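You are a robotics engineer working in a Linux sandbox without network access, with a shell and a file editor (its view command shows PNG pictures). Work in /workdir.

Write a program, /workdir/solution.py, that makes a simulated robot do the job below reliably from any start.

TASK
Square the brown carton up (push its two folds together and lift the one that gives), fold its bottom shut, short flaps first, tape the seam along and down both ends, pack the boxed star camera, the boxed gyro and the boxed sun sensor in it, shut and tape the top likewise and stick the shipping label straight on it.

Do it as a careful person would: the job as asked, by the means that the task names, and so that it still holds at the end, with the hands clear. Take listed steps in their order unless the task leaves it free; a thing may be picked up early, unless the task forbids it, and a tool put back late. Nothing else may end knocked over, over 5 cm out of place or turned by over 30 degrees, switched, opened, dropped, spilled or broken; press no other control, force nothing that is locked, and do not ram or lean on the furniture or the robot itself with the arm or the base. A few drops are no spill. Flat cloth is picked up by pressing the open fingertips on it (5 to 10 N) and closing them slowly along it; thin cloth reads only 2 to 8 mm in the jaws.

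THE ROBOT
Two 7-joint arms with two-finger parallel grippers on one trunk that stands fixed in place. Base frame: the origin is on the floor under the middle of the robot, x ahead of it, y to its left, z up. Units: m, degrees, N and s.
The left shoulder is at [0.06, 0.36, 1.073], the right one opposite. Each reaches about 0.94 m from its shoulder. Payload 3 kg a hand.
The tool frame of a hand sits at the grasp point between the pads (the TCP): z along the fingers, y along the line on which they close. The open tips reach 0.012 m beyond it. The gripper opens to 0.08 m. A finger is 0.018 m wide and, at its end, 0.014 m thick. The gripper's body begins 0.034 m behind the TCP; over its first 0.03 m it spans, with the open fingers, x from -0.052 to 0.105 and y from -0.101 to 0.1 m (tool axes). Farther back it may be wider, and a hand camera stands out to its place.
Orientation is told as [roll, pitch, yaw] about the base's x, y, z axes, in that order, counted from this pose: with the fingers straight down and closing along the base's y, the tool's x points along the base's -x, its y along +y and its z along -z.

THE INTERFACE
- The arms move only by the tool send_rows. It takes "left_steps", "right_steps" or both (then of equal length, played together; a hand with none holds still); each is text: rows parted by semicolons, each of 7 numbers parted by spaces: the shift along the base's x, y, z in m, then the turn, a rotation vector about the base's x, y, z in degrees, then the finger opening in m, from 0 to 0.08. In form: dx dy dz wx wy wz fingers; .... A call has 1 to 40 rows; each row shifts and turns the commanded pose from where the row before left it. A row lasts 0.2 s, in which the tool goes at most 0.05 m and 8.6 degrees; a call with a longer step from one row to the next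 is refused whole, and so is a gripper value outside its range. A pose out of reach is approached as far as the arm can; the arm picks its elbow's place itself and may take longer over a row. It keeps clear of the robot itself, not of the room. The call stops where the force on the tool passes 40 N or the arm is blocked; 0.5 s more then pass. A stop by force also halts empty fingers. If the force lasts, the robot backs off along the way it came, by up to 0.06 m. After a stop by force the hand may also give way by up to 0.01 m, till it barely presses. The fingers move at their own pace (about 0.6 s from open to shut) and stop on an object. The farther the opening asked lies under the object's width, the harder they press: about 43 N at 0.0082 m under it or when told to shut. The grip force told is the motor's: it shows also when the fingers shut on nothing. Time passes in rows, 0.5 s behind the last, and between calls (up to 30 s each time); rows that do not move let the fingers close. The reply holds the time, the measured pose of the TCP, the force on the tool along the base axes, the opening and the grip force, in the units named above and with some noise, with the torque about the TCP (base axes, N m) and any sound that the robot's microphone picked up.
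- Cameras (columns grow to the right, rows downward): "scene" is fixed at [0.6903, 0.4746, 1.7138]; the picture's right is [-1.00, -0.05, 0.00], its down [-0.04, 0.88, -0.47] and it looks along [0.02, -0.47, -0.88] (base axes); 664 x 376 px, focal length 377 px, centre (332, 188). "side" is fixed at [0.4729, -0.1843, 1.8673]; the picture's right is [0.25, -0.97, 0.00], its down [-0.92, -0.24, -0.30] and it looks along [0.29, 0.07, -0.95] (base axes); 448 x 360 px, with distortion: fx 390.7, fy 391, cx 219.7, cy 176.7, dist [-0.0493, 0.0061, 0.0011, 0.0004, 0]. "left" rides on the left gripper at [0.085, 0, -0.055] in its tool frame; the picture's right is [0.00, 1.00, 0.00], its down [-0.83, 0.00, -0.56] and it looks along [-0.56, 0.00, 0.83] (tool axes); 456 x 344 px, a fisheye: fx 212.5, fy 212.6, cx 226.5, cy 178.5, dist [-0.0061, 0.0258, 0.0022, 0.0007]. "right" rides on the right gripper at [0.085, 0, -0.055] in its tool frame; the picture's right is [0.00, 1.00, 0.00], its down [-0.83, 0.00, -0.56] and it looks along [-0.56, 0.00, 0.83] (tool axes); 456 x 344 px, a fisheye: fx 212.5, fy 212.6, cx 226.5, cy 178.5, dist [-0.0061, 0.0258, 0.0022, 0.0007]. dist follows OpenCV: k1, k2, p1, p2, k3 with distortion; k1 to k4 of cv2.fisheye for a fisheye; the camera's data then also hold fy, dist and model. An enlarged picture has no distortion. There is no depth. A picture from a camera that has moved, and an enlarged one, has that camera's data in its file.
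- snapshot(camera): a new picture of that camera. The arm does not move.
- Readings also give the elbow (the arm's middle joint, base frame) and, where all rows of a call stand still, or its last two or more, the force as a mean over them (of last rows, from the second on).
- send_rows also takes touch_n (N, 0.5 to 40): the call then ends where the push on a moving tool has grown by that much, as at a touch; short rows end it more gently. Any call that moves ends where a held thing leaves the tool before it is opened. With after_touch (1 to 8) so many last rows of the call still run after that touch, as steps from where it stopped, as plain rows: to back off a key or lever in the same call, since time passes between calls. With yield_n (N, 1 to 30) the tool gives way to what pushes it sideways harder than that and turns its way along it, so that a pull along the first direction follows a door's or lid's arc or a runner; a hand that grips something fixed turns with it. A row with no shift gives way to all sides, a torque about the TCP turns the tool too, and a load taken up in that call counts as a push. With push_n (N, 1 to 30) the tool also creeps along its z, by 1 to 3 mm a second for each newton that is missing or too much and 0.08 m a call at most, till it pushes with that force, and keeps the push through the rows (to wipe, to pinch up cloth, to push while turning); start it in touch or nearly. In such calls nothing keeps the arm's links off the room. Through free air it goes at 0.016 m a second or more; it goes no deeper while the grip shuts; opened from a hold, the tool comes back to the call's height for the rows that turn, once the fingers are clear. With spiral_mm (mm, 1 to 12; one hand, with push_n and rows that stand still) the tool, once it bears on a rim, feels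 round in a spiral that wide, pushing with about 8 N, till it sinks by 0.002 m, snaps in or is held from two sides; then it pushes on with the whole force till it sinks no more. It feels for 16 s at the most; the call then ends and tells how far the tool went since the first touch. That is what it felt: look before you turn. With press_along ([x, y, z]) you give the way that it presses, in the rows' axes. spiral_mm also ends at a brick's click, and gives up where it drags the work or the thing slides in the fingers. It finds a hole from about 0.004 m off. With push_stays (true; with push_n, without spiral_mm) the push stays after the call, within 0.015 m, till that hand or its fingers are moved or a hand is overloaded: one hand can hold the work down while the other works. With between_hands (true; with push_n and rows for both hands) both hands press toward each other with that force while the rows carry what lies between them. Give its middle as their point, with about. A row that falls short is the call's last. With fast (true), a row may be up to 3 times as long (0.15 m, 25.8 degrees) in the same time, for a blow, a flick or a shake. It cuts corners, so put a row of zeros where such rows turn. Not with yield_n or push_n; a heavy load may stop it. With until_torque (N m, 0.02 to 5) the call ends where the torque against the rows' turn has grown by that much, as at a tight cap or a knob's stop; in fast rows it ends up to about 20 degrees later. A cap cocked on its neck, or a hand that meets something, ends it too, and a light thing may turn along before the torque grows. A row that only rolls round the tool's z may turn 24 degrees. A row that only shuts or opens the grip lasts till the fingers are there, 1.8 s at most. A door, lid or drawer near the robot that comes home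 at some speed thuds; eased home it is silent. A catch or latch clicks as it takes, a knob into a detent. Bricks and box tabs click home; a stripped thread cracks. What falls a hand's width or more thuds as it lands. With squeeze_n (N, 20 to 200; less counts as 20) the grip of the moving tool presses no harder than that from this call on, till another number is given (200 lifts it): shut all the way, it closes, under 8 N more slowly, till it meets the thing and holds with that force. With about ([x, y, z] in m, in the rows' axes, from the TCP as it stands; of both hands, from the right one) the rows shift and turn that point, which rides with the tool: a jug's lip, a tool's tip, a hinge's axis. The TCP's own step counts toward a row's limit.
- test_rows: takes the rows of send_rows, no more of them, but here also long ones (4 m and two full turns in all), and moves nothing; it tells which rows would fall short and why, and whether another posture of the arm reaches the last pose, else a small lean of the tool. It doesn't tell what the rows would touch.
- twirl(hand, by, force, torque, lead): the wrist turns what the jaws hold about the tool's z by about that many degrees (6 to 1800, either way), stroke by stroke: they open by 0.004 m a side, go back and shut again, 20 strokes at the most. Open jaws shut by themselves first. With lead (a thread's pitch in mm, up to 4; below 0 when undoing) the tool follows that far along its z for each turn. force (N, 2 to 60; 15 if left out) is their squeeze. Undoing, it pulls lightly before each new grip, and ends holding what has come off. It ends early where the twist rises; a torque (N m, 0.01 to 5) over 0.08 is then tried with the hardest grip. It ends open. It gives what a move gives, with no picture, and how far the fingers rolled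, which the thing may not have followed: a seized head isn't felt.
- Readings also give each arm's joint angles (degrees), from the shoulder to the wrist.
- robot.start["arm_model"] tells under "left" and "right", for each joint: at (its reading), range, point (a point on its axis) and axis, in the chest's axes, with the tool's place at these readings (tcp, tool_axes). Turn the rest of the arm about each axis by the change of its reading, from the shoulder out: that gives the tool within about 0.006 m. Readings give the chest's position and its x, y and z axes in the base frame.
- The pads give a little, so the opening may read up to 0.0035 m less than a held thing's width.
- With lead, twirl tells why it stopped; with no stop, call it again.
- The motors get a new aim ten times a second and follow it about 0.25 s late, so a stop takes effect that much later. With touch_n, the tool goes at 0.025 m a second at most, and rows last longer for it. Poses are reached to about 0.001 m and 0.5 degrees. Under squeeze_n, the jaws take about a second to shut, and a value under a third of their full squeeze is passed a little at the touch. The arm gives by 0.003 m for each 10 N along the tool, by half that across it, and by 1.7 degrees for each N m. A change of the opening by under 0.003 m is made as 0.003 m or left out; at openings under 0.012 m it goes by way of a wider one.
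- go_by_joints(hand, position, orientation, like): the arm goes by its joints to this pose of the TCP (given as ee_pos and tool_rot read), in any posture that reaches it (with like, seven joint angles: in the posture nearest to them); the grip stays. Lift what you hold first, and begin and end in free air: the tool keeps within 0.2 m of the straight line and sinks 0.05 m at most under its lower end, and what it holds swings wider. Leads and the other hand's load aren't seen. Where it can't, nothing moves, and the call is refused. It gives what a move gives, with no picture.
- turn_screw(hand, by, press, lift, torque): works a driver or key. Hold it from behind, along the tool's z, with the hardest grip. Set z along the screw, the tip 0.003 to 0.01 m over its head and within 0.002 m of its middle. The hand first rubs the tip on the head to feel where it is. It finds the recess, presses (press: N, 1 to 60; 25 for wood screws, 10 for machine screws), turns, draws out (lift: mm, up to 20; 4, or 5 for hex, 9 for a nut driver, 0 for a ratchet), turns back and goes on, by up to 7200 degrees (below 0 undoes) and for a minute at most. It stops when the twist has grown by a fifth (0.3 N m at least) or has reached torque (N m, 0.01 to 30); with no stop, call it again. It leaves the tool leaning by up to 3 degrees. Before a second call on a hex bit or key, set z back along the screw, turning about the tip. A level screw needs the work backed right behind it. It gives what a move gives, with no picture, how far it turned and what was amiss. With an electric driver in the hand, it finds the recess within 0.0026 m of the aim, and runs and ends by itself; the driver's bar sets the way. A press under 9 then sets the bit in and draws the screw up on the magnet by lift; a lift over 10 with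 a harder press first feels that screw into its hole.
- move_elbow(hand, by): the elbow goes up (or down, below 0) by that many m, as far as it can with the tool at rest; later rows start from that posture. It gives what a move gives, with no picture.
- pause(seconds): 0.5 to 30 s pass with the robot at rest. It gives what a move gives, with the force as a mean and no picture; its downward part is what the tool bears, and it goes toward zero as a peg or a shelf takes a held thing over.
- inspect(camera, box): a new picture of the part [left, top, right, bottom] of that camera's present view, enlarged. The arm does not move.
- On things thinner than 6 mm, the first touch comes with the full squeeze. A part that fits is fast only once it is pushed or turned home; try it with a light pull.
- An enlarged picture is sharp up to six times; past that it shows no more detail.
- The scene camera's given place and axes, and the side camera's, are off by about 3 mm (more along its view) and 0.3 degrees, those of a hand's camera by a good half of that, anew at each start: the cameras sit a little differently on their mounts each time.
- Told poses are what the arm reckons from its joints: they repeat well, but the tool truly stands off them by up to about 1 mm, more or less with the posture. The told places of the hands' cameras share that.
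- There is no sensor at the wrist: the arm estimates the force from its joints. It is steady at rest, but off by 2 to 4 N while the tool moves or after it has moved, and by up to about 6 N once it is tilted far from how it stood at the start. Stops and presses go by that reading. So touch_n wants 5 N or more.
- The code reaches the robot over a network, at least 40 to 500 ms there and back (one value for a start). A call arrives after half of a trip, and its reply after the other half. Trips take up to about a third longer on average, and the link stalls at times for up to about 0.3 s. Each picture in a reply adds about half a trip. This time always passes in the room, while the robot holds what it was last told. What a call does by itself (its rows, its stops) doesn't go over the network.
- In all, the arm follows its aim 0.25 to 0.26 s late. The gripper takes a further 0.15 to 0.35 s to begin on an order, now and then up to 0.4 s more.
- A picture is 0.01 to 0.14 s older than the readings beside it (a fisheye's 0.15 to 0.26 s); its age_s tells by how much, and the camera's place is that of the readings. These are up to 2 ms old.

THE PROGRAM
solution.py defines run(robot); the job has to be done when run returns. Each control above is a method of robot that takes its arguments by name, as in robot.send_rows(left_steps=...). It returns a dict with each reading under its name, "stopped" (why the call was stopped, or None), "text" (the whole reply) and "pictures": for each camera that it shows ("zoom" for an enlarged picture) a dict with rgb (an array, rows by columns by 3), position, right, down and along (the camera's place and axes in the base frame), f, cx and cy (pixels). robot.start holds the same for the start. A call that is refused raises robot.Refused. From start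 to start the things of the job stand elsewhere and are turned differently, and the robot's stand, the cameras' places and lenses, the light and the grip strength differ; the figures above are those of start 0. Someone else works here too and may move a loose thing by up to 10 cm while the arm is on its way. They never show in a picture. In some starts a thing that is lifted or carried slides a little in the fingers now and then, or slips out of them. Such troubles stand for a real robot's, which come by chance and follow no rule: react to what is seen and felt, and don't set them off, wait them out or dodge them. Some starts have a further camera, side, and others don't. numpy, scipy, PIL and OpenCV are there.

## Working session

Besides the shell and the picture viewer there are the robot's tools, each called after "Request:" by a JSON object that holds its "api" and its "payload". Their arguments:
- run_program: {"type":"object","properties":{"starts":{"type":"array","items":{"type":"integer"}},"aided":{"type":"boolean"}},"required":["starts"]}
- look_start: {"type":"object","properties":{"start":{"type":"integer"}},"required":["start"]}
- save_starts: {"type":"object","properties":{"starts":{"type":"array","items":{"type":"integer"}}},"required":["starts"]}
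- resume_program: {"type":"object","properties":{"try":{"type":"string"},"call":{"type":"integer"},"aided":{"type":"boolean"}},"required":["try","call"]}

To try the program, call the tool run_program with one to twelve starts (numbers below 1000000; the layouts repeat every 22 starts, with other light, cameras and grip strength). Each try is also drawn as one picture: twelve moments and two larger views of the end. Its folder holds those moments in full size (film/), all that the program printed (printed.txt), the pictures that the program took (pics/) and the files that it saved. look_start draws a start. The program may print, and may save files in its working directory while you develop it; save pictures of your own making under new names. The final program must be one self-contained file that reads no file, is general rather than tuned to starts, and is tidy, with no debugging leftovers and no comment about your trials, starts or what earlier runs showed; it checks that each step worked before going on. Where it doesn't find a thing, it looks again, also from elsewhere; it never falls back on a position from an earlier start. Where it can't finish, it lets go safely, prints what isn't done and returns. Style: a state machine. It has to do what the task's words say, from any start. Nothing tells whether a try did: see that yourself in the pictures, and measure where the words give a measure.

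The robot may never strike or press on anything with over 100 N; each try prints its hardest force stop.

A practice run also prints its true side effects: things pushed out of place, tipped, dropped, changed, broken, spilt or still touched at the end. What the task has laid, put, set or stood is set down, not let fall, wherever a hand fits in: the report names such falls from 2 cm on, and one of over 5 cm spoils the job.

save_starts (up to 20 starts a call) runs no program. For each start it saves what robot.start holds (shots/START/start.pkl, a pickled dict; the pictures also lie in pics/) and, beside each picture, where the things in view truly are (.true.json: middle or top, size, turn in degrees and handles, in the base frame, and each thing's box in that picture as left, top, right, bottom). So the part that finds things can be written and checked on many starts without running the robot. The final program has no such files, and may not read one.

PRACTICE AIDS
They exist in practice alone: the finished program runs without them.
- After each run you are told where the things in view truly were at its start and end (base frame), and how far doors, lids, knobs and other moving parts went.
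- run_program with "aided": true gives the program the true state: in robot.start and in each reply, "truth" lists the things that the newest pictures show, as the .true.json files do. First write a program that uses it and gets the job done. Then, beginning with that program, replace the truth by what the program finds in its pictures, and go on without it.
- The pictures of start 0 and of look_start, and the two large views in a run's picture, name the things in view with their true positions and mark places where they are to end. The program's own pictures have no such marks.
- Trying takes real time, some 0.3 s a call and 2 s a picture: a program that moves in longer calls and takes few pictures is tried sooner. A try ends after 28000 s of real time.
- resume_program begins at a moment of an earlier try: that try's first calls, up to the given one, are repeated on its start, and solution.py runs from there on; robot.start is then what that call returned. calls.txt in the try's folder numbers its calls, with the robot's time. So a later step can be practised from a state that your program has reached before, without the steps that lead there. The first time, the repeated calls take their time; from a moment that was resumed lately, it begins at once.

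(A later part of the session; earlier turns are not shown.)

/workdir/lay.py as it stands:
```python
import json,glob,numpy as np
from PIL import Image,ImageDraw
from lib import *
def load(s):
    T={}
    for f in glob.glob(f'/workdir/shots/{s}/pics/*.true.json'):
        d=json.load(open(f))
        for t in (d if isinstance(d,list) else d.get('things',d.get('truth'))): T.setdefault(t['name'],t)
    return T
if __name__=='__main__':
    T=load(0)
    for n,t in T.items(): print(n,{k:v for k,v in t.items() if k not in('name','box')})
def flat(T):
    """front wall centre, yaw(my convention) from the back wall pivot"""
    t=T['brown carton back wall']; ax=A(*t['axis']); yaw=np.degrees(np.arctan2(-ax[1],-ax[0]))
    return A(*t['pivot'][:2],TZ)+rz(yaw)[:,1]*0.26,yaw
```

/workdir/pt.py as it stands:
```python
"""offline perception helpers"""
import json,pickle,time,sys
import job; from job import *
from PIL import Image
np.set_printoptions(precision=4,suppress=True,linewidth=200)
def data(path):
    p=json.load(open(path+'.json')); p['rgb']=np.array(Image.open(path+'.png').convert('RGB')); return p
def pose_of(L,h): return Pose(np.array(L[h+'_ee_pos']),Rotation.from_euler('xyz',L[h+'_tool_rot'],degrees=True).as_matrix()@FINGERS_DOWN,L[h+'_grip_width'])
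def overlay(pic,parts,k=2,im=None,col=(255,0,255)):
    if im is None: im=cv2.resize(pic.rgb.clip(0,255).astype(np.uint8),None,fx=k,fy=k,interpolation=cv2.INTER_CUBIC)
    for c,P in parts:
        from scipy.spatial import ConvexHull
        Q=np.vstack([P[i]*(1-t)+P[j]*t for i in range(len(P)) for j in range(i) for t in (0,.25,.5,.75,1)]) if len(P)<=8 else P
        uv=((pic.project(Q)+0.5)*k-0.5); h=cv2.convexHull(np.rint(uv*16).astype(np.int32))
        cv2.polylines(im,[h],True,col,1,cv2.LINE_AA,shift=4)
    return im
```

```bash
cd /workdir && sed -n 320,620p src/6_job.py; cat mock.py
```

```text
        return "make_room"

    # ------------------------------------------------------------ states: the carton

    def square_up(self):
        body, before = self.body, self.carton
        self.travel(both_shifted(squaring_step(before, self.work_y, SLIDING[0]), up=0.14))
        x = self.fit_carton(body.look(*HANDS), "flat", before)
        if x is None or moved(before, x):
            return "survey"
        x = self.carton = (before + x) / 2
        steps = [squaring_step(x, self.work_y, stage) for stage in SLIDING]
        body.move([both_shifted(steps[0], up=0.012)], speed=0.15)
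        body.move(steps[:2], speed=0.025)
        body.move(squaring_steps(x, self.work_y, SLIDING[1:5]), speed=0.1)
        self.carton = vec(WORK_X, self.work_y, 0, 2)
        body.move(steps[5:], speed=0.02, dwell=1)
        if body.force("left")[1] - body.force("right")[1] < 12:
            raise Trouble("the hands do not feel the carton's folds")
        body.move(squaring_steps(x, self.work_y, OPENING), speed=0.06, dwell=5)
        body.move(squaring_steps(x, self.work_y, EASING), speed=0.08)
        body.move([both_shifted(body.aim, up=0.04, outward=0.025)])
        self.see_carton("lying", (WORK_X, self.work_y, 0, 78))
        if self.carton[3] < 60:
            raise Trouble("the carton has not stayed open")
        return "stand_up"

    def tip_over(self):
        body, tip = self.body, tipping(self.form, self.carton, self.work_y)
        beside = tipping_step(tip, 0, 0.018)
        self.travel(both_shifted(beside, up=0.1, outward=0.02))
        body.move([beside], speed=0.15)
        body.move([tipping_step(tip, 0, -0.007)], speed=0.03, dwell=1)
        if body.force("left")[1] - body.force("right")[1] < 10:
            raise Trouble("the hands do not feel the carton's walls")
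        arc = [tipping_step(tip, share, -0.007, tip.height) for share in np.linspace(0, 1, 7)]
        body.move(arc + [tipping_step(tip, 1, -0.007, lift=0.008)], speed=0.1, spin=30)
        body.move([tipping_step(tip, 1, -0.007)], speed=0.02)
        body.move([tipping_step(tip, 1, 0.02)], speed=0.05)
        body.move([both_shifted(body.aim, up=0.1, outward=0.04)])

    def stand_up(self):
        self.tip_over()
        self.see_carton("bottom", (WORK_X, self.work_y, 0, 0, 0, 0, 0, 0))
        return "fold_short_flaps"

    def fold_short_flaps(self):
        body, step = self.body, partial(short_flap_step, *self.rim())
        self.travel(both_shifted(step(0, 0.045, 30, 0.04), up=0.07))
        down = [step(angle, 0.045, 30) for angle in range(60, 91, 15)] + [
            step(*stage) for stage in ((105, 0.045, 25), (120, 0.045, 17), (135, 0.044, 10), (150, 0.042, 3), (166, 0.04, 0))]
        body.move([step(0, 0.045, 30, 0.02)] + [step(angle, 0.045, 30) for angle in range(0, 60, 15)], speed=0.08)
        body.move(down, speed=0.06, dwell=20)
        body.move(down[::-1], speed=0.08)
        body.move([both_shifted(body.aim, up=0.1, outward=0.1)])
        self.carton[4:6] = 90
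        self.see_carton()
        if min(self.carton[4:6]) < 60:
            raise Trouble("a short flap has sprung back")
        return "turn_for_taping"

    def drag(self, hand, short, to):
        """Pinch a flap and draw the carton to another place and turn."""
        body, x = self.body, self.carton
        angle = x[4] if short else x[7]
        way = [flap_pinch(placed(at, RIM[self.form])[0], at[2], short, angle, 0.0) for at in np.linspace(x[:3], to, 9)]
        self.travel({OTHER[hand]: self.parked(OTHER[hand])})
        self.travel({hand: shifted(way[0], way[0].R[:, 2] * -0.06, 0.04)})
        body.move(solo(hand, gripping(way[0], 0.04)), speed=0.1)
        body.set_grip(hand, 0.0)
        body.move(solo(hand, *way), speed=0.1)
        body.set_grip(hand, 0.04)
        body.move(solo(hand, shifted(way[-1], way[-1].R[:, 2] * -0.06, 0.04)))
        self.see_carton(self.form, (*to, *x[3:]))
        if np.linalg.norm(self.carton[:2] - to[:2]) > 0.015 or abs(self.carton[2] - to[2]) > 4:
            raise Trouble("the carton has not followed the hand")

    def turn_for_taping(self):
        self.drag("right", False, vec(TAPE_X, self.tape_y, TAPE_TURN))
        return "fold_long_flaps"

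    def fold_long_flaps(self):
        body, step = self.body, partial(long_flap_step, *self.rim())
        first = min(*self.carton[6:8], 0)
        tilt = 30 - 0.7 * first
        self.travel(both_shifted(step(first, 0.06, tilt, 0.03), up=0.07))
        body.move([step(first, 0.06, tilt, 0.015)], speed=0.12)
        inward = [step(first * 0.55, 0.06, 30 - 0.42 * first)] + [step(angle, 0.05, 30 + max(0, angle - 15) / 6) for angle in (0, 15, 30, 45)]
        down = [step(angle, 0.05, 40) for angle in (60, 75, 90, 97)]
        body.move(inward + down, speed=0.05, dwell=25)
        body.move(down[::-1] + [step(45, 0.05, 40), step(30, 0.05, 40)], speed=0.08)
        self.carton[6:8] = 52
        self.see_carton()
        if min(self.carton[6:8]) < 38:
            raise Trouble("a long flap has sprung back")
        return "tape"

    def tape(self):
        body = self.body
        self.take_gun()
        top, M = self.rim(SHUT)
        across, seam = M[:, 0], M[:, 1]

        def on_seam(up):
            return touching(top + seam * 0.075 + UP * up, UP, leaning(seam, -30), 0.04)

        def beside_seam(up, out=0.0):
            return touching(top + across * (0.055 + out) + seam * 0.032 + UP * up, UP, leaning(across, -40), OPEN)

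        self.travel({"left": on_seam(0.12), "right": taping_pose(top - across * 0.15, M, -0.1, 0.1, 30)})
        body.keep_posture("right", TAPE_POSTURE)
        slip = self.slip()

        def roll(hold, *stations, **how):
            return body.move([{"left": hold, "right": making_up_for(taping_pose(top, M, *at), slip)} for at in stations], **how)

        hold = on_seam(-0.006)
        body.move(solo("left", on_seam(0.06)))
        body.move(solo("left", on_seam(0)), speed=0.05)
        body.move(solo("left", hold), speed=0.02)
        roll(hold, (-0.16, 0.08, 30), (-0.143, -0.05, 30))
        if not roll(hold, (-0.112, -0.05, 30), touch=5):
            raise Trouble("the gun does not feel the carton")
        held = slipped(body.pose("right"), slip)
        wall = (held.p + held.R @ GUN_ROLLER - top) @ seam
        roll(hold, (wall + 0.004, -0.05, 30), speed=0.02, dwell=2)
        roll(hold, (wall + 0.004, -0.004, 30), speed=0.03)
        roll(hold, (wall + 0.006, 0.006, 30), (wall + 0.014, 0.008, 28), (-0.1, 0.003, 25), speed=0.02)
        roll(hold, (-0.06, 0.003, 15), (0, 0.003, 5), speed=0.05)
        body.move(solo("left", on_seam(0.04), shifted(on_seam(0.05), across * 0.12), beside_seam(0.05, 0.05), beside_seam(0.01)))
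        hold = beside_seam(-0.009)
        roll(hold, (0, 0.003, 5), speed=0.02)
        roll(hold, (0.05, 0.002, -25), (0.085, 0.001, -55), (0.104, 0, -70), speed=0.08, spin=35)
        roll(hold, (0.114, 0.011, -74), (0.128, 0.008, -78), (0.135, -0.003, -82), (0.134, -0.014, -85), speed=0.03)
        roll(hold, (0.119, -0.014, -85), speed=0.02)
        roll(hold, (0.119, -0.055, -85), speed=0.03)
        roll(hold, (0.12, -0.055, -45), (0.124, -0.055, -35), speed=0.1, spin=25)
        roll(hold, (0.16, -0.048, -35), speed=0.06)
        roll(hold, (0.16, 0.1, -35), speed=0.15)
        body.move(solo("left", beside_seam(0.02), beside_seam(0.06, 0.1)))
        self.carton[4:8] = 90
        return "put_gun_back"

    def put_gun_back(self):
        self.travel({"left": self.parked("left")})
        spot = self.gun_taken_from[0 if self.form == "top" else -1]
        self.put_on_table(spot, gun_grip(spot, 0.05))
        return "check_tape"

    def check_tape(self):
        pictures = self.see_carton()
        top = self.rim(SHUT)[0]
        pictures += self.look_from({hand: looking(top + eye, top - UP * 0.03) for hand, eye in TAPE_EYES.items()})
        self.taped = taped_shares(pictures, *self.rim(SHUT))
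        return "tip_on_end" if self.form == "bottom" else "take_label"

    def tip_on_end(self):
        self.tip_over()
        self.see_carton("on end", (WORK_X + 0.01, self.work_y, 0))
        return "set_upright"

    def set_upright(self):
        self.tip_over()
        self.see_carton("top", (WORK_X + 0.01, self.work_y, 90, 0, 0, 0, 0, 0))
        return "spread_flaps"

    def spread_flaps(self):
        """Bend the long flaps outward, to make room for the hand."""
        body, step = self.body, partial(long_flap_step, *self.rim(), inside=True)
        first = max(*self.carton[6:8], 0)
        self.travel(both_shifted(step(first, 0.055, 20, 0.016), up=0.045))
        body.move([step(first, 0.055, 20, 0.016)], speed=0.08)
        body.move([step(angle, 0.055, 20) for angle in (-20, -40, -55, -65)], speed=0.04, dwell=20)
        body.move([step(-45, 0.055, 20), step(-30, 0.06, 20)], speed=0.06)
        body.move([both_shifted(body.aim, up=0.06)])
        self.carton[6:8] = -35
        self.see_carton()
        if max(self.carton[6:8]) > -22:
            raise Trouble("a long flap has sprung back")
        return "pack"

    # ------------------------------------------------------------ states: packing

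    def packing_pose(self, name):
        way, (rim, M) = PACKING[name], self.rim()
        x = vec(*(rim + M[:, 0] * (way.across - way.overhang))[:2], 0, FLOOR + way.floor)
        return box_grip(name, x, M[:, 0], way.lean, way.overhang, 0.0)

    def pack(self):
        body, name = self.body, next(name for name in PACKING if name not in self.packed)
        grip = self.take_box(name, self.packing_grips)
        if grip is None:
            self.move_box_aside(name, self.needed_room())
            return "pack"
        pose = self.packing_pose(name)
        self.travel({grip.hand: raised(pose, 0.975)})
        slip = self.slip()
        body.move(solo(grip.hand, shifted(pose, UP * 0.1)), speed=0.15)
        self.set_down(pose, OPEN if PACKING[name].long_grip else 0.07)
        body.move(solo(grip.hand, raised(body.aim[grip.hand], 0.975)), speed=0.12)
        self.packed[name] = self.see_packed(name, body.look(grip.hand))
        if name == "gyro":
            self.push_gyro_to_wall(grip.hand)
        self.see_carton()
        return "pack" if len(self.packed) < len(PACKING) else "turn_lengthwise"

    def see_packed(self, name, pictures):
        way, (rim, M) = PACKING[name], self.rim()
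        guess = vec(*(rim + M[:, 0] * (way.across - way.overhang))[:2], self.carton[2] + 90 * way.long_grip, FLOOR + way.floor)
        x = find(name, pictures, near=[guess])
        if x is None:
            raise Trouble(f"the {name} is not seen in the carton")
        return x

    def push_gyro_to_wall(self, hand):
        body, (rim, M) = self.body, self.rim()
        foot = vec(*rim[:2], FLOOR + 0.036)

        def at(across, up=0.0):
            return Pose(foot + M[:, 0] * across + UP * up, leaning(M[:, 0], 35), 0.02)

        body.move(solo(hand, at(0.047, 0.18), at(0.047, 0.05)), speed=0.15)
        body.move(solo(hand, at(0.047)), speed=0.06)
        body.move(solo(hand, at(0.015)), speed=0.03)
        body.move(solo(hand, at(0.03, 0.01), at(0.03, 0.18)), speed=0.12)

    def turn_lengthwise(self):
        self.drag("left", True, vec(WORK_X, self.work_y, 0))
        return "fold_short_flaps"

    # ------------------------------------------------------------ states: the label

    def take_label(self):
        body = self.body
        self.travel({"right": self.parked("right")})
        for _ in range(3):
            label, M = placed(self.places["label feeder"], FEEDER_TOP)
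            eye = label + vec(-0.14, 0, 0.2)
            if not self.still_there("label feeder", self.look_from({"left": looking(eye, label)})):
                continue
            label, M = placed(self.places["label feeder"], FEEDER_TOP)
            ahead = M[:, 0]
            crease = label - ahead * 0.019

            def at(back, up, grip, pitch=28):
                return pinching(crease - ahead * back + UP * up, ahead, pitch, grip)

            self.travel({"left": at(0.075, 0.03, 0.03)}, PINCH_POSTURE)
            break
        else:
            raise Trouble("the label feeder keeps moving")
        body.move(solo("left", at(0.06, 0.001, 0.03)), speed=0.1)
        body.move(solo("left", at(0.019, 0.001, 0.03), at(0.021, 0.014, 0.03)), speed=0.04)
        body.set_grip("left", 0.0)
        body.move(solo("left", at(0.06, 0.02, 0.0), at(0.14, 0.075, 0.0, 38)), speed=0.05)
        return "stick_label"

    def stick_label(self):
        body, (top, M) = self.body, self.rim(SHUT - 0.0015)
        ahead, across = -M[:, 1], M[:, 0]
        middle = top + across * LABEL_OFFSET
        far_end = middle + ahead * 0.057

        def laying(slope, pitch, up=0.0, grip=0.0, back=0.0):
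            crease = far_end + (UP * sin(slope) - ahead * cos(slope)) * 0.0755 + UP * up
            return pinching(crease + (UP * sin(pitch) - ahead * cos(pitch)) * (0.024 + back), ahead, pitch, grip)

        def pressing(along, up):
            return touching(middle + ahead * along + UP * up, UP, leaning(across, 50), 0.024)

        self.travel({"right": shifted(pressing(0.019, 0.08), across * -0.1)})
        body.move(solo("left", raised(body.aim["left"], laying(48, 38, 0.04).p[2]), laying(48, 38, 0.04)), speed=0.15)
        body.move(solo("left", laying(48, 38, 0.005), laying(30, 42), laying(15, 46), laying(3, 48)), speed=0.03, spin=15)
        body.move(solo("right", pressing(0.019, 0.03)), speed=0.1)
        body.move(solo("right", pressing(0.019, -0.006)), speed=0.03, dwell=3)
        body.set_grip("left", 0.014)
        body.move(solo("left", laying(3, 48, grip=0.02, back=0.03)), speed=0.02)
        body.move(solo("left", laying(3, 48, grip=0.02, back=0.08)), speed=0.08)
        self.travel({"left": self.parked("left")})
        for along in (-0.028, 0.028):
            body.move(solo("right", shifted(body.aim["right"], UP * 0.03), pressing(along, 0.024)), speed=0.1)
            body.move(solo("right", pressing(along, -0.006)), speed=0.03, dwell=5)
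        body.move(solo("right", shifted(body.aim["right"], UP * 0.06)), speed=0.1)
        return "check_label"

    def check_label(self):
        pictures = self.see_carton()
        top, M = self.rim(SHUT - 0.0015)
        self.label = fit(pictures, lambda x: label_parts(*placed(x, top[2]), "paper"),
                         [(*(top + M[:, 0] * LABEL_OFFSET)[:2], self.carton[2] - 90)], (0.005, 0.005, 4))
        return "finish"

    def finish(self):
        self.travel({hand: self.parked(hand) for hand in HANDS})
        return "done"


def run(robot):
    Job(robot).run()
"""kinematic mock: runs the job with ideal perception, to find bugs and reach problems"""
from pt import *
from q1 import truth_places
import traceback
class Refused(Exception): pass
class Mock:
    Refused=Refused
    def __init__(s,n):
        s.start=pickle.load(open(f'shots/{n}/start.pkl','rb')); s.arm={h:Arm(s.start,h) for h in HANDS}
        s.q={h:np.array(s.start[h+'_joint angles'],float) for h in HANDS}; s.pose={h:pose_of(s.start,h) for h in HANDS}
        s.t=0; s.calls=0; s.joint=0; s.pics=0; s.job=None; s.worst={}; s.minroom={}
    def reply(s,stopped=None):
        r=dict(stopped=stopped,text='',t=s.t); s.calls+=1
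        for h in HANDS:
            p=s.pose[h]; r[h+'_ee_pos']=list(p.p); r[h+'_tool_rot']=list(Rotation.from_matrix(p.R@FINGERS_DOWN).as_euler('xyz',degrees=True))
            r[h+'_grip_width']=p.grip; r[h+'_joint angles']=list(s.q[h]); r[h+'_force']=[0,15*SIDE[h],0]
        return r
    def send_rows(s,touch_n=None,**k):
        n=0
        for h in HANDS:
            if h+'_steps' not in k: continue
            rows=[list(map(float,r.split())) for r in k[h+'_steps'].split(';')]; n=len(rows); assert n<=40
            P=[]
            for r in rows:
                assert np.linalg.norm(r[:3])<=0.05 and np.linalg.norm(r[3:6])<=8.6 and 0<=r[6]<=0.08,r
                p=s.pose[h]; s.pose[h]=Pose(p.p+r[:3],Rotation.from_rotvec(r[3:6],degrees=True).as_matrix()@p.R,r[6]); P.append(s.pose[h])
                q=s.arm[h].inverse(s.pose[h],s.q[h],ease=1)
                if q is None: print('   !! short',s.job.state,h,s.pose[h].p,s.q[h].round()); q=s.arm[h].posture(s.pose[h]); q=s.q[h] if q is None else q
                s.q[h]=q; key=(s.job.state,h); s.worst[key]=max(s.worst.get(key,0),s.arm[h].strain(q))
            j=s.job; B=j.blocks(*[n for n in j.places if not(np.linalg.norm(j.places[n][:2]-s.pose[h].p[:2])<0.06)])
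            c=clearance(j.body.swept(h,P[::2]),B); s.minroom[j.state]=min(s.minroom.get(j.state,1),c)
        s.t+=n*0.2+0.9
        if touch_n:
            if s.job.state=='tape': pass
            return s.reply('the force changed by as much as was asked')
        return s.reply()
    def pause(s,seconds): s.t+=seconds; return s.reply()
    def go_by_joints(s,hand,position,orientation,like):
        p=Pose(np.array(position),Rotation.from_euler('xyz',orientation,degrees=True).as_matrix()@FINGERS_DOWN,s.pose[hand].grip)
        q=s.arm[hand].inverse(p,like,ease=0)
        if q is None: raise Refused('joints')
        if VERB: print('   joints',s.job.state,hand,s.q[hand].round(),'->',q.round())
        s.q[hand]=q; s.pose[hand]=p; s.t+=4; s.joint+=1; return s.reply()
class MJob(Job):
    def slip(s): s.body.robot.pics+=1; return np.zeros(3)
    def search(s,*names):
        s.look_from({hand: Pose(place, FINGERS_DOWN, OPEN) for hand, place in SURVEY_PLACES[0].items()})
        s.places.update(s.P); s.carton=s.C
    def still_there(s,n,p): return True
    def fit_carton(s,p,form,x): return x
    def see_packed(s,n,p): return None
    def take(s,name,hand,pose,width):
        b=s.body; op=b.pose; b.pose=lambda h: op(h)._replace(grip=width); Job.take(s,name,hand,pose,width); del b.pose
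        s.log.append(f'{name[:4]}:{hand[0]}')
    def put_on_table(s,x,pose): s.log.append(str(x[:3].round(2))); Job.put_on_table(s,x,pose)
    def check_label(s): s.see_carton(); return 'finish'
def look(s,*h): s.robot.pics+=len(h); return []
Body.look=look
VERB=len(sys.argv)==2
LEAF={0:(1.077,-.098,-11),1:(1.03,-.025,6),2:(1.01,.065,-16),3:(1.009,.11,-5),4:(1.038,.091,-11),5:(1.026,.047,-17),6:(1.087,.038,-2),7:(1.044,.109,0),8:(1.069,-.045,1),9:(1.003,-.006,-5),10:(1.091,.058,4),11:(1.09,.04,-1),12:(1.03,.08,-2),16:(1.066,-.049,-10),18:(1.057,.053,-8),20:(1.1,.027,-8),21:(1.096,-.034,1)}
for n in map(int,sys.argv[1:]):
    r=Mock(n); j=MJob(r); r.job=j; j.P=truth_places(n); j.C=j.P.pop('lying'); j.log=[]
    j.P['tape gun']=j.P.pop('gun'); j.P['label feeder']=j.P.pop('feeder'); j.P['leaflet']=vec(*LEAF.get(n,(1.1,0,0)))
    t0=time.time()
    while j.state!='done':
        st=j.state; t1=time.time(); j.step()
        if VERB: print(st,round(r.t),'cpu',round(time.time()-t1,1),{h:round(r.worst.get((st,h),0),1) for h in HANDS},round(r.minroom.get(st,1),3))
    print(n,'last',st,'y',round(j.work_y,2),round(j.tape_y,2),'t',round(r.t),'calls',r.calls,'joints',r.joint,'pics',r.pics,'cpu',round(time.time()-t0),' '.join(j.log),{k:round(v*1000) for k,v in r.minroom.items() if v<0.008})
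```

```bash
cd /workdir && cat lib.py | head -120; cat q1.py | head -60; cat pt.py; cat mont.py
```

```text
"""Development helpers (not part of the final program)."""
import numpy as np, time, pickle, cv2
from PIL import Image
from scipy.spatial.transform import Rotation as Rot, Slerp
np.set_printoptions(precision=4, suppress=True, linewidth=200)
R0 = np.diag([-1., 1., -1.])
TZ = 0.74
def A(*a): return np.array(a, float)
def rx(d): return Rot.from_euler('x', d, degrees=True).as_matrix()
def ry(d): return Rot.from_euler('y', d, degrees=True).as_matrix()
def rz(d): return Rot.from_euler('z', d, degrees=True).as_matrix()
def rpy(r, p, y): return Rot.from_euler('xyz', [r, p, y], degrees=True).as_matrix() @ R0
def to_rpy(R): return Rot.from_matrix(R @ R0).as_euler('xyz', degrees=True)
def rotvec(R): return np.degrees(Rot.from_matrix(R).as_rotvec())
def unit(v): v = np.asarray(v, float); return v / np.linalg.norm(v)
def frame(z, y):
    z = unit(z); y = np.asarray(y, float); y = unit(y - z * (y @ z))
    return np.column_stack([np.cross(y, z), y, z])

class Cam:
    def __init__(s, p):
        s.p = p; s.o = np.array(p['position'], float)
        M = np.column_stack([p['right'], p['down'], p['along']]).astype(float)
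        u, _, vt = np.linalg.svd(M); s.R = u @ vt
        s.K = np.array([[p['f'], 0, p['cx']], [0, p.get('fy', p['f']), p['cy']], [0, 0, 1.]])
        s.model = p.get('model'); s.d = np.array(p['dist'], float) if p.get('dist') is not None else None
        s.rgb = p.get('rgb')
    def proj(s, P):
        P = np.asarray(P, float); Q = ((P.reshape(-1, 3) - s.o) @ s.R)
        if s.model == 'fisheye':
            r = np.hypot(Q[:, 0], Q[:, 1]) + 1e-12; t = np.arctan2(r, Q[:, 2]); k = s.d
            td = t * (1 + k[0] * t**2 + k[1] * t**4 + k[2] * t**6 + k[3] * t**8)
            xy = Q[:, :2] * (td / r)[:, None]
        elif s.d is not None:
            xy = cv2.projectPoints(Q, np.zeros(3), np.zeros(3), np.eye(3), s.d)[0].reshape(-1, 2)
        else: xy = Q[:, :2] / Q[:, 2:]
        return (xy * [s.K[0, 0], s.K[1, 1]] + s.K[:2, 2]).reshape(P.shape[:-1] + (2,))
    def ray(s, uv):
        uv = np.asarray(uv, float); U = uv.reshape(-1, 1, 2)
        if s.model == 'fisheye': xy = cv2.fisheye.undistortPoints(U, s.K, s.d).reshape(-1, 2)
        elif s.d is not None: xy = cv2.undistortPoints(U, s.K, s.d).reshape(-1, 2)
        else: xy = (U.reshape(-1, 2) - s.K[:2, 2]) / [s.K[0, 0], s.K[1, 1]]
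        return (np.column_stack([xy, np.ones(len(xy))]) @ s.R.T).reshape(uv.shape[:-1] + (3,))
    def at_z(s, uv, z):
        d = s.ray(uv); return s.o + d * ((z - s.o[2]) / d[..., 2:])
    def at_plane(s, uv, p0, n):
        d = s.ray(uv); return s.o + d * (((np.asarray(p0) - s.o) @ n) / (d @ n))[..., None]

def loadcam(path):
    import json
    p = json.load(open(path + '.json')); p['rgb'] = np.array(Image.open(path + '.png').convert('RGB'))
    return Cam(p)

def triang(cams, uvs):
    M = np.zeros((3, 3)); b = np.zeros(3)
    for c, uv in zip(cams, uvs):
        d = unit(c.ray(uv)); Pm = np.eye(3) - np.outer(d, d); M += Pm; b += Pm @ c.o
    return np.linalg.solve(M, b)

def ortho(cam, origin, ex, ey, w, h, res):
    u, v = np.meshgrid(np.arange(w), np.arange(h))
    P = np.asarray(origin) + (u[..., None] - w / 2) * res * np.asarray(ex) + (v[..., None] - h / 2) * res * np.asarray(ey)
    m = (cam.proj(P) - 0.5).astype(np.float32)
    return cv2.remap(cam.rgb, m[..., 0], m[..., 1], cv2.INTER_CUBIC)

class Bot:
    def __init__(s, robot):
        s.r = robot; s.last = dict(robot.start); s.n = 0; s.t0 = time.time()
        if 'left_ee_pos' not in s.last: s.upd(robot.pause(seconds=0.5))
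        s.cmd = {h: s.meas(h) for h in ('left', 'right')}
        s.g = {h: (0.08 if s.last[h + '_gripper_force'] < 5 else 0.0) for h in ('left', 'right')}
        for h in s.g:
            if s.last[h + '_gripper_force'] < 5: s.g[h] = min(0.08, max(0, s.last[h + '_grip_width']))
        import os
        if s.last['t'] > 1 and os.path.exists('/workdir/cmdlog.pkl'):
            best = None
            with open('/workdir/cmdlog.pkl', 'rb') as f:
                while True:
                    try: t, m, cmd, g = pickle.load(f)
                    except Exception: break
                    e = np.abs(m - np.r_[s.meas('left')[0], s.meas('right')[0]]).max()
                    if abs(t - s.last['t']) < 2.5 and e < 0.001 and (best is None or abs(t - s.last['t']) <= best[0]): best = (abs(t - s.last['t']), cmd, g)
            if best: s.cmd, s.g = best[1], best[2]; print('cmd restored')
        s.cams = {k: Cam(v) for k, v in robot.start.get('pictures', {}).items()}
    def upd(s, r):
        s.last.update(r); return r
    def meas(s, h): return np.array(s.last[h + '_ee_pos'], float), rpy(*s.last[h + '_tool_rot'])
    def q(s, h): return np.array(s.last[h + '_joint angles'], float)
    def show(s, tag='', hands=('left', 'right')):
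        L = s.last
        for h in hands:
            print(f"[{s.n} t={L['t']:.1f} w={time.time()-s.t0:.0f}] {tag} {h[0].upper()} p={L[h+'_ee_pos']} r={L[h+'_tool_rot']} F={L[h+'_force']} T={L[h+'_wrist_torque']} g={L[h+'_grip_width']}/{L[h+'_gripper_force']} q={np.round(L[h+'_joint angles']).astype(int).tolist()}", flush=True)
        if L.get('stopped'): print('     STOP:', L['stopped'])
    def rows(s, paths, tag='', quiet=False, **kw):
        """paths: {hand: [(p,R,g),...]} of equal length"""
        n = len(next(iter(paths.values())))
        for i in range(0, n, 40):
            args = {}
            for h, path in paths.items():
                p, R = s.cmd[h]; out = []
                for (p2, R2, g) in path[i:i + 40]:
                    out.append(' '.join(f'{x:.5f}' for x in [*(p2 - p), *rotvec(R2 @ R.T), g])); p, R = p2, R2; s.g[h] = g
                args[h + '_steps'] = '; '.join(out); s.cmd[h] = (p, R)
            r = s.upd(s.r.send_rows(**args, **kw)); s.n += 1
            extra = [l for l in r['text'].split('\n') if not l.startswith(('t:', 'left_', 'right_', 'chest', 'left joints allow', 'right joints allow'))]
            if extra and not quiet: print('     TEXT:', extra)
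            if r['stopped'] or kw.get('push_n') or kw.get('yield_n'):
                for h in paths: s.cmd[h] = s.meas(h)
            with open('/workdir/cmdlog.pkl', 'ab') as f: pickle.dump((r['t'], np.r_[s.meas('left')[0], s.meas('right')[0]], s.cmd, s.g), f)
            if r['stopped']: break
        if not quiet: s.show(tag, list(paths))
        return r
    def go(s, left=None, right=None, v=0.2, w=35, tag='', hold=0, **kw):
        """left/right: waypoint (p,R,g) or list of them (None keeps)"""
        W = {h: (x if isinstance(x, list) else [x]) for h, x in (('left', left), ('right', right)) if x is not None}
        cur = {h: (*s.cmd[h], s.g[h]) for h in W}; paths = {h: [] for h in W}
        for k in range(max(map(len, W.values()))):
            nxt = {}; n = 1
            for h in W:
                p, R, g = W[h][k] if k < len(W[h]) else (None, None, None)
from pt import *
import lay,os
def truth_places(s):
    T={}
    for k in sorted(map(int,os.listdir('shots'))):
        if k%22==s%22: T={**lay.load(k),**T}
    P={}
    if 'red tape gun' in T: t=T['red tape gun']; P['gun']=vec(*t['centre'][:2],t['yaw'])
    else: P['gun']={17:vec(0.866,-0.455,-10),21:vec(0.802,-0.221,13)}[s%22]
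    t=T['shipping label']; P['feeder']=vec(*t['centre'][:2],t['yaw']+90)
    for n in BOXES: t=T['boxed '+n]; P[n]=vec(*t['centre'][:2],t['yaw'],TABLE)
    p,y=lay.flat(T); P['lying']=vec(*p[:2],y,2)
    return P
if __name__=='__main__':
  low=lambda p:p[p[:,2]<TABLE+0.11]
  x0=vec(WORK_X,0,0,2)
  st=[squaring_step(x0,0,0,BESIDE_FOLDS)]+squaring_steps(x0,0,0,SQUARING)
  tp=tipping('lying',vec(WORK_X,0,0,85),0); st+=[tipping_step(tp,sh,g) for sh in (0,1) for g in (0,0.02)]
  A=low(hand_points([q[h] for q in st for h in HANDS]))
  tp=tipping('on end',vec(WORK_X+0.01,0,0),0); st=[tipping_step(tp,sh,g) for sh in (0,1) for g in (0,0.02)]
  tp=tipping('bottom',vec(TAPE_X,0,72),0); st+=[tipping_step(tp,sh,g) for sh in (1,) for g in (0,0.02)]
  B=low(hand_points([q[h] for q in st for h in HANDS]))
  print(len(A),len(B),A.min(0),A.max(0),B.min(0),B.max(0))
  for s in range(22):
    P=truth_places(s); x=P['lying']; fixed=feeder_blocks(P['feeder'])
    out=[]
    for al in (-0.06,0,0.06):
        q=squaring_step(x,0,al,BESIDE_FOLDS._replace(left_tilt=-25,right_tilt=25))
        out.append([round(clearance(hand_points([q[h]]),fixed+gun_blocks(P['gun']))*1000) for h in HANDS])
    print(s,P['feeder'].round(2),P['gun'].round(2),out,'|',[round(clearance(A+LEFT*y,fixed)*1000) for y in np.arange(-0.12,0.05,0.04)],[round(clearance(B+LEFT*y,fixed)*1000) for y in np.arange(-0.08,0.05,0.04)])
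  start=pickle.load(open('shots/0/start.pkl','rb'))
  for h in HANDS:
    arm=Arm(start,h)
    for y in (-0.1,-0.07,-0.04,0,0.04):
        o=[]
        for z in (0.78,1.0):
            q=arm.posture(Pose(vec(0.67,y+0.013,z),leaning(LEFT,28),0.08)); o.append(None if q is None else (q.round().astype(int).tolist(),round(arm.strain(q),1)))
        print(h,y,o)
  print(arm.range)
"""offline perception helpers"""
import json,pickle,time,sys
import job; from job import *
from PIL import Image
np.set_printoptions(precision=4,suppress=True,linewidth=200)
def data(path):
    p=json.load(open(path+'.json')); p['rgb']=np.array(Image.open(path+'.png').convert('RGB')); return p
def pose_of(L,h): return Pose(np.array(L[h+'_ee_pos']),Rotation.from_euler('xyz',L[h+'_tool_rot'],degrees=True).as_matrix()@FINGERS_DOWN,L[h+'_grip_width'])
def overlay(pic,parts,k=2,im=None,col=(255,0,255)):
    if im is None: im=cv2.resize(pic.rgb.clip(0,255).astype(np.uint8),None,fx=k,fy=k,interpolation=cv2.INTER_CUBIC)
    for c,P in parts:
        from scipy.spatial import ConvexHull
        Q=np.vstack([P[i]*(1-t)+P[j]*t for i in range(len(P)) for j in range(i) for t in (0,.25,.5,.75,1)]) if len(P)<=8 else P
        uv=((pic.project(Q)+0.5)*k-0.5); h=cv2.convexHull(np.rint(uv*16).astype(np.int32))
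        cv2.polylines(im,[h],True,col,1,cv2.LINE_AA,shift=4)
    return im
import sys
from PIL import Image, ImageDraw
def mont(files, out, cols=2, scale=1.0, label=True):
    ims=[Image.open(f).convert('RGB') for f in files]
    ims=[m.resize((int(m.width*scale),int(m.height*scale)),Image.LANCZOS) for m in ims]
    w=max(m.width for m in ims); h=max(m.height for m in ims)
    rows=(len(ims)+cols-1)//cols
    W=Image.new('RGB',(w*cols,h*rows))
    d=ImageDraw.Draw(W)
    for i,m in enumerate(ims):
        W.paste(m,((i%cols)*w,(i//cols)*h))
        if label: d.text(((i%cols)*w+3,(i//cols)*h+3),files[i].split('/')[-1],fill=(255,255,0))
    W.save(out)
if __name__=='__main__':
    mont(sys.argv[4:],sys.argv[1],int(sys.argv[2]),float(sys.argv[3]))
```

```bash
cd /workdir && sed -n 120,200p lib.py; cat solution.py; cat lay.py; ls runs | tail -5; ls runs/043_start1 runs/038_start0; head -c 1500 runs/038_start0/calls.txt
```

```text
                p, R, g = W[h][k] if k < len(W[h]) else (None, None, None)
                c = cur[h]; nxt[h] = (c[0] if p is None else np.array(p, float), c[1] if R is None else R, c[2] if g is None else g)
                n = max(n, int(np.ceil(np.linalg.norm(nxt[h][0] - c[0]) / (v * 0.2) - 1e-6)), int(np.ceil(np.linalg.norm(rotvec(nxt[h][1] @ c[1].T)) / (w * 0.2) - 1e-6)))
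            for h in W:
                c, e = cur[h], nxt[h]; rv = Rot.from_matrix(e[1] @ c[1].T).as_rotvec()
                paths[h] += [(c[0] + (e[0] - c[0]) * i / n, Rot.from_rotvec(rv * i / n).as_matrix() @ c[1], e[2]) for i in range(1, n + 1)]
            cur = nxt
        for h in W: paths[h] += [paths[h][-1]] * hold
        return s.rows(paths, tag=tag, **kw)
    def save(s, p, name):
        import json
        Image.fromarray(p['rgb']).save(name + '.png')
        json.dump({k: (v.tolist() if hasattr(v, 'tolist') else v) for k, v in p.items() if k != 'rgb'}, open(name + '.json', 'w'))
        return Cam(p)
    def snap(s, cam, name):
        r = s.r.snapshot(camera=cam); s.n += 1
        if 'truth' in r: s.last['truth'] = r['truth']
        c = s.save(r['pictures'][cam], name); s.cams[cam] = c; return c
    def zoom(s, cam, box, name):
        r = s.r.inspect(camera=cam, box=[int(round(b)) for b in box]); s.n += 1
        if 'truth' in r: s.last['truth'] = r['truth']
        return s.save(r['pictures']['zoom'], name)
    def look(s, cam, P, rad, name):
        """zoom of a camera on a ball"""
        if cam in ('left', 'right') or cam not in s.cams: s.snap(cam, name + '_full')
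        c = s.cams[cam]; uv = c.proj(P); k = rad / np.linalg.norm(np.asarray(P) - c.o) * c.K[0, 0]
        H, Wd = c.rgb.shape[:2]
        return s.zoom(cam, [max(0, uv[0] - k), max(0, uv[1] - k), min(Wd, uv[0] + k), min(H, uv[1] + k)], name)
    def truth(s, pr=False):
        T = {t['name']: t for t in s.last.get('truth', [])}
        if pr:
            print('   truth:', '; '.join(f"{n.replace('brown carton ','')}: " + (f"{t['now']}" if 'now' in t else f"{t.get('centre', t.get('top'))} y{t['yaw']} t{t.get('tilt')}") for n, t in T.items() if pr is True or any(k in n for k in pr)))
        return T

def quiet_run(fn):
    """send prints to log.txt in the try's folder"""
    def run(robot):
        import sys, traceback
        so = sys.stdout; sys.stdout = open('log.txt', 'w')
        try: fn(robot)
        except Exception:
            traceback.print_exc(file=sys.stdout); so.write(traceback.format_exc()[-600:])
        finally: sys.stdout.close(); sys.stdout = so
    return run

def campose(target, eye, up=(0, 0, 1), flip=False):
    """tool pose that puts the hand camera at eye, looking at target, fingers below the line of sight"""
    al = unit(np.asarray(target) - eye); r = unit(np.cross(al, up)) * (-1 if flip else 1); d = np.cross(al, r)
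    C = np.column_stack([[0, 1, 0], [-0.8268, 0, -0.5625], [-0.5625, 0, 0.8268]])
    R = np.column_stack([r, d, al]) @ C.T
    u, _, vt = np.linalg.svd(R); R = u @ vt
    return np.asarray(eye) - R @ A(0.085, 0, -0.055), R

S=lambda d:np.sin(np.radians(d)); C=lambda d:np.cos(np.radians(d))
UP=A(0,0,1)
ROLLER=A(-0.1795,-0.0335,0)
def gunpose(centre,d,al,g=0.0,roller=ROLLER):
    u=-UP*C(al)+d*S(al); v=-d*C(al)-UP*S(al)
    R=np.column_stack([-u,v,np.cross(-u,v)])
    return (centre-R@roller,R,g)
import sys; sys.path.insert(0,'/workdir')
from dev import *
@quiet_run
def run(robot):
    b = Bot(robot)
    b.go(left=(A(0.6,0.4,1.1),rpy(0,0,0),0.08),right=(A(0.75,-0.05,1.0),rpy(0,0,0),0.08),hold=1)
    M=rz(8); o=A(1.026,-0.022,0.873); upv=unit(M[:,0]*0.193+UP*0.265)
    b.look('right',o-upv*0.115-M[:,1]*0.1,0.09,'a')
    b.look('right',o-upv*0.115+M[:,1]*0.1,0.08,'b')
    b.look('right',o-upv*0.02-M[:,1]*0.05,0.08,'c')
    b.truth(True)
import json,glob,numpy as np
from PIL import Image,ImageDraw
from lib import *
def load(s):
    T={}
    for f in glob.glob(f'/workdir/shots/{s}/pics/*.true.json'):
        d=json.load(open(f))
        for t in (d if isinstance(d,list) else d.get('things',d.get('truth'))): T.setdefault(t['name'],t)
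    return T
if __name__=='__main__':
    T=load(0)
    for n,t in T.items(): print(n,{k:v for k,v in t.items() if k not in('name','box')})
def flat(T):
    """front wall centre, yaw(my convention) from the back wall pivot"""
    t=T['brown carton back wall']; ax=A(*t['axis']); yaw=np.degrees(np.arctan2(-ax[1],-ax[0]))
    return A(*t['pivot'][:2],TZ)+rz(yaw)[:,1]*0.26,yaw
042_start6
042_start7
042_start8
042_start9
043_start1
runs/038_start0:
calls.txt
film
film.png
log.txt
pics
printed.txt
s0.json
s0.png
s1.json
s1.png
s2.json
s2.png
s2_full.json
s2_full.png
s3.json
s3.png
s3_full.json
s3_full.png
s4.json
s4.png
s4_full.json
s4_full.png
solution.py

runs/043_start1:
a.json
a.png
a_full.json
a_full.png
b.json
b.png
b_full.json
b_full.png
c.json
c.png
c_full.json
c_full.png
calls.txt
film
film.png
log.txt
pics
printed.txt
solution.py
1 3.5 s send_rows
2 4.9 s send_rows
3 6.2 s send_rows
4 8.2 s send_rows
5 10.1 s send_rows
6 12.1 s send_rows
7 14.0 s send_rows
8 17.0 s send_rows
9 20.0 s send_rows
10 22.9 s send_rows
11 25.9 s send_rows
12 28.5 s send_rows
13 30.5 s send_rows
14 32.4 s send_rows
15 33.7 s send_rows
16 34.0 s inspect
17 37.0 s send_rows
18 38.5 s send_rows
19 40.2 s send_rows
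20 46.0 s send_rows
21 47.2 s send_rows
22 48.6 s send_rows
23 50.7 s send_rows
24 53.8 s send_rows
25 54.1 s snapshot
26 57.3 s send_rows
27 60.0 s send_rows
28 61.3 s pause
29 64.1 s send_rows
30 66.8 s send_rows
31 72.7 s pause
32 75.4 s send_rows
33 78.2 s send_rows
34 88.9 s pause
35 91.7 s send_rows
36 94.4 s send_rows
37 115.2 s pause
38 117.9 s send_rows
39 118.2 s snapshot
40 119.8 s send_rows
41 122.2 s send_rows
42 124.3 s send_rows
43 125.7 s send_rows
44 128.1 s send_rows
45 132.0 s send_rows
46 134.0 s send_rows
47 135.1 s send_rows
48 139.3 s send_rows
49 141.2 s send_rows
50 143.3 s send_rows
51 144.9 s send_rows
52 146.9 s send_rows
53 147.8 s send_rows
54 148.1 s inspect
55 156.1 s pause
56 157.9 s send_rows
57 160.9 s send_rows
58 161.1 s inspect
59 165.3 s send_rows
60 167.0 s send_rows
61 169.4 s send_rows
62 171.9 s send_rows
63 172.2 s snapshot
64 177.6 s send_rows
65 178.8 s send_rows
66 180.7 s send_rows
67 181.9 s send_rows
68 184.5 s send_rows
69 186.8 s send_rows
70 188.2 s send_rows
71 188.4 s inspect
72 191.3 s send_rows
73 193.3 s send_rows
74 197.0 s send_rows
75 200.8 s send_rows
76 20
```

```bash
cd /workdir && python3 -c "
import json
T=json.load(open('shots/0/pics/000_scene.true.json'))
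print(type(T))
for t in (T if isinstance(T,list) else T.get('things',T)): print(t)
" | cut -c1-330
```

```text
<class 'dict'>
{'name': 'brown carton', 'centre': [0.746, 0.009, 0.742], 'size': [0.22, 0.101, 0.004], 'yaw': -93.0, 'tilt': 0, 'foot_top_z': [0.74, 0.743]}
{'name': 'boxed star camera', 'centre': [0.8, -0.554, 0.761], 'size': [0.095, 0.052, 0.042], 'yaw': -23.0, 'tilt': 0, 'foot_top_z': [0.74, 0.782], 'box': [300, 43, 330, 69]}
{'name': 'brown carton inside', 'top': [0.701, 0.011, 0.818], 'size': [0.208, 0.138], 'yaw': -93.0}
{'name': 'boxed gyro', 'centre': [0.612, 0.324, 0.76], 'size': [0.075, 0.052, 0.04], 'yaw': -6.0, 'tilt': 0, 'foot_top_z': [0.74, 0.78], 'box': [349, 306, 383, 335]}
{'name': 'boxed sun sensor', 'centre': [0.602, 0.224, 0.756], 'size': [0.07, 0.045, 0.032], 'yaw': -90.0, 'tilt': 0, 'foot_top_z': [0.74, 0.772], 'box': [360, 264, 379, 295]}
{'name': 'shipping label', 'centre': [0.844, 0.329, 0.815], 'size': [0.076, 0.114, 0.0], 'yaw': -66.0, 'tilt': 0, 'foot_top_z': [0.814, 0.816], 'box': [238, 288, 295, 338]}
{'name': 'brown carton back bottom flap', 'centre': [0.65, -0.137, 0.751], 'handles': [[0.619, -0.171, 0.751]], 'moves': 'turns', 'axis': [-0.04, -1.0, 0.0], 'pivot': [0.689, -0.139, 0.751], 'now': 0.0, 'shut_open': [90.0, 0.0], 'box': [339, 130, 369, 193]}
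{'name': 'brown carton back wall', 'centre': [0.739, -0.141, 0.751], 'moves': 'turns', 'axis': [-1.0, 0.04, 0.0], 'pivot': [0.734, -0.251, 0.749], 'now': 178.0, 'shut_open': [90.0, 0.0], 'box': [303, 127, 345, 192]}
{'name': 'brown carton front bottom flap', 'centre': [0.657, 0.013, 0.742], 'handles': [[0.629, 0.05, 0.742]], 'moves': 'turns', 'axis': [0.04, 1.0, 0.0], 'pivot': [0.695, 0.011, 0.742], 'now': 0.0, 'shut_open': [90.0, 0.0], 'box': [335, 191, 364, 243]}
{'name': 'brown carton left bottom flap', 'centre': [0.663, 0.048, 0.748], 'handles': [[0.632, 0.025, 0.749]], 'moves': 'turns', 'axis': [-0.04, -1.0, 0.03], 'pivot': [0.701, 0.046, 0.748], 'now': 0.0, 'shut_open': [90.0, 0.0], 'box': [332, 192, 363, 242]}
{'name': 'label feeder', 'centre': [0.868, 0.339, 0.777], 'size': [0.12, 0.118, 0.075], 'yaw': -66.0, 'tilt': 0, 'foot_top_z': [0.74, 0.815], 'box': [225, 285, 287, 355]}
{'name': 'red tape gun', 'centre': [0.76, -0.35, 0.769], 'size': [0.307, 0.125, 0.058], 'yaw': -7.0, 'tilt': 0, 'foot_top_z': [0.74, 0.798], 'handles': [[0.665, -0.355, 0.769]], 'box': [279, 74, 370, 119]}
{'name': 'brown carton left wall', 'centre': [0.747, 0.044, 0.748], 'moves': 'turns', 'axis': [-1.0, 0.04, 0.0], 'pivot': [0.744, -0.031, 0.749], 'now': 2.0, 'shut_open': [90.0, 0.0], 'box': [297, 188, 337, 241]}
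{'name': 'brown carton back top flap', 'centre': [0.828, -0.145, 0.751], 'handles': [[0.858, -0.146, 0.751]], 'moves': 'turns', 'axis': [0.04, 1.0, 0.0], 'pivot': [0.79, -0.143, 0.751], 'now': 0.0, 'shut_open': [90.0, 0.0], 'box': [278, 126, 312, 187]}
```

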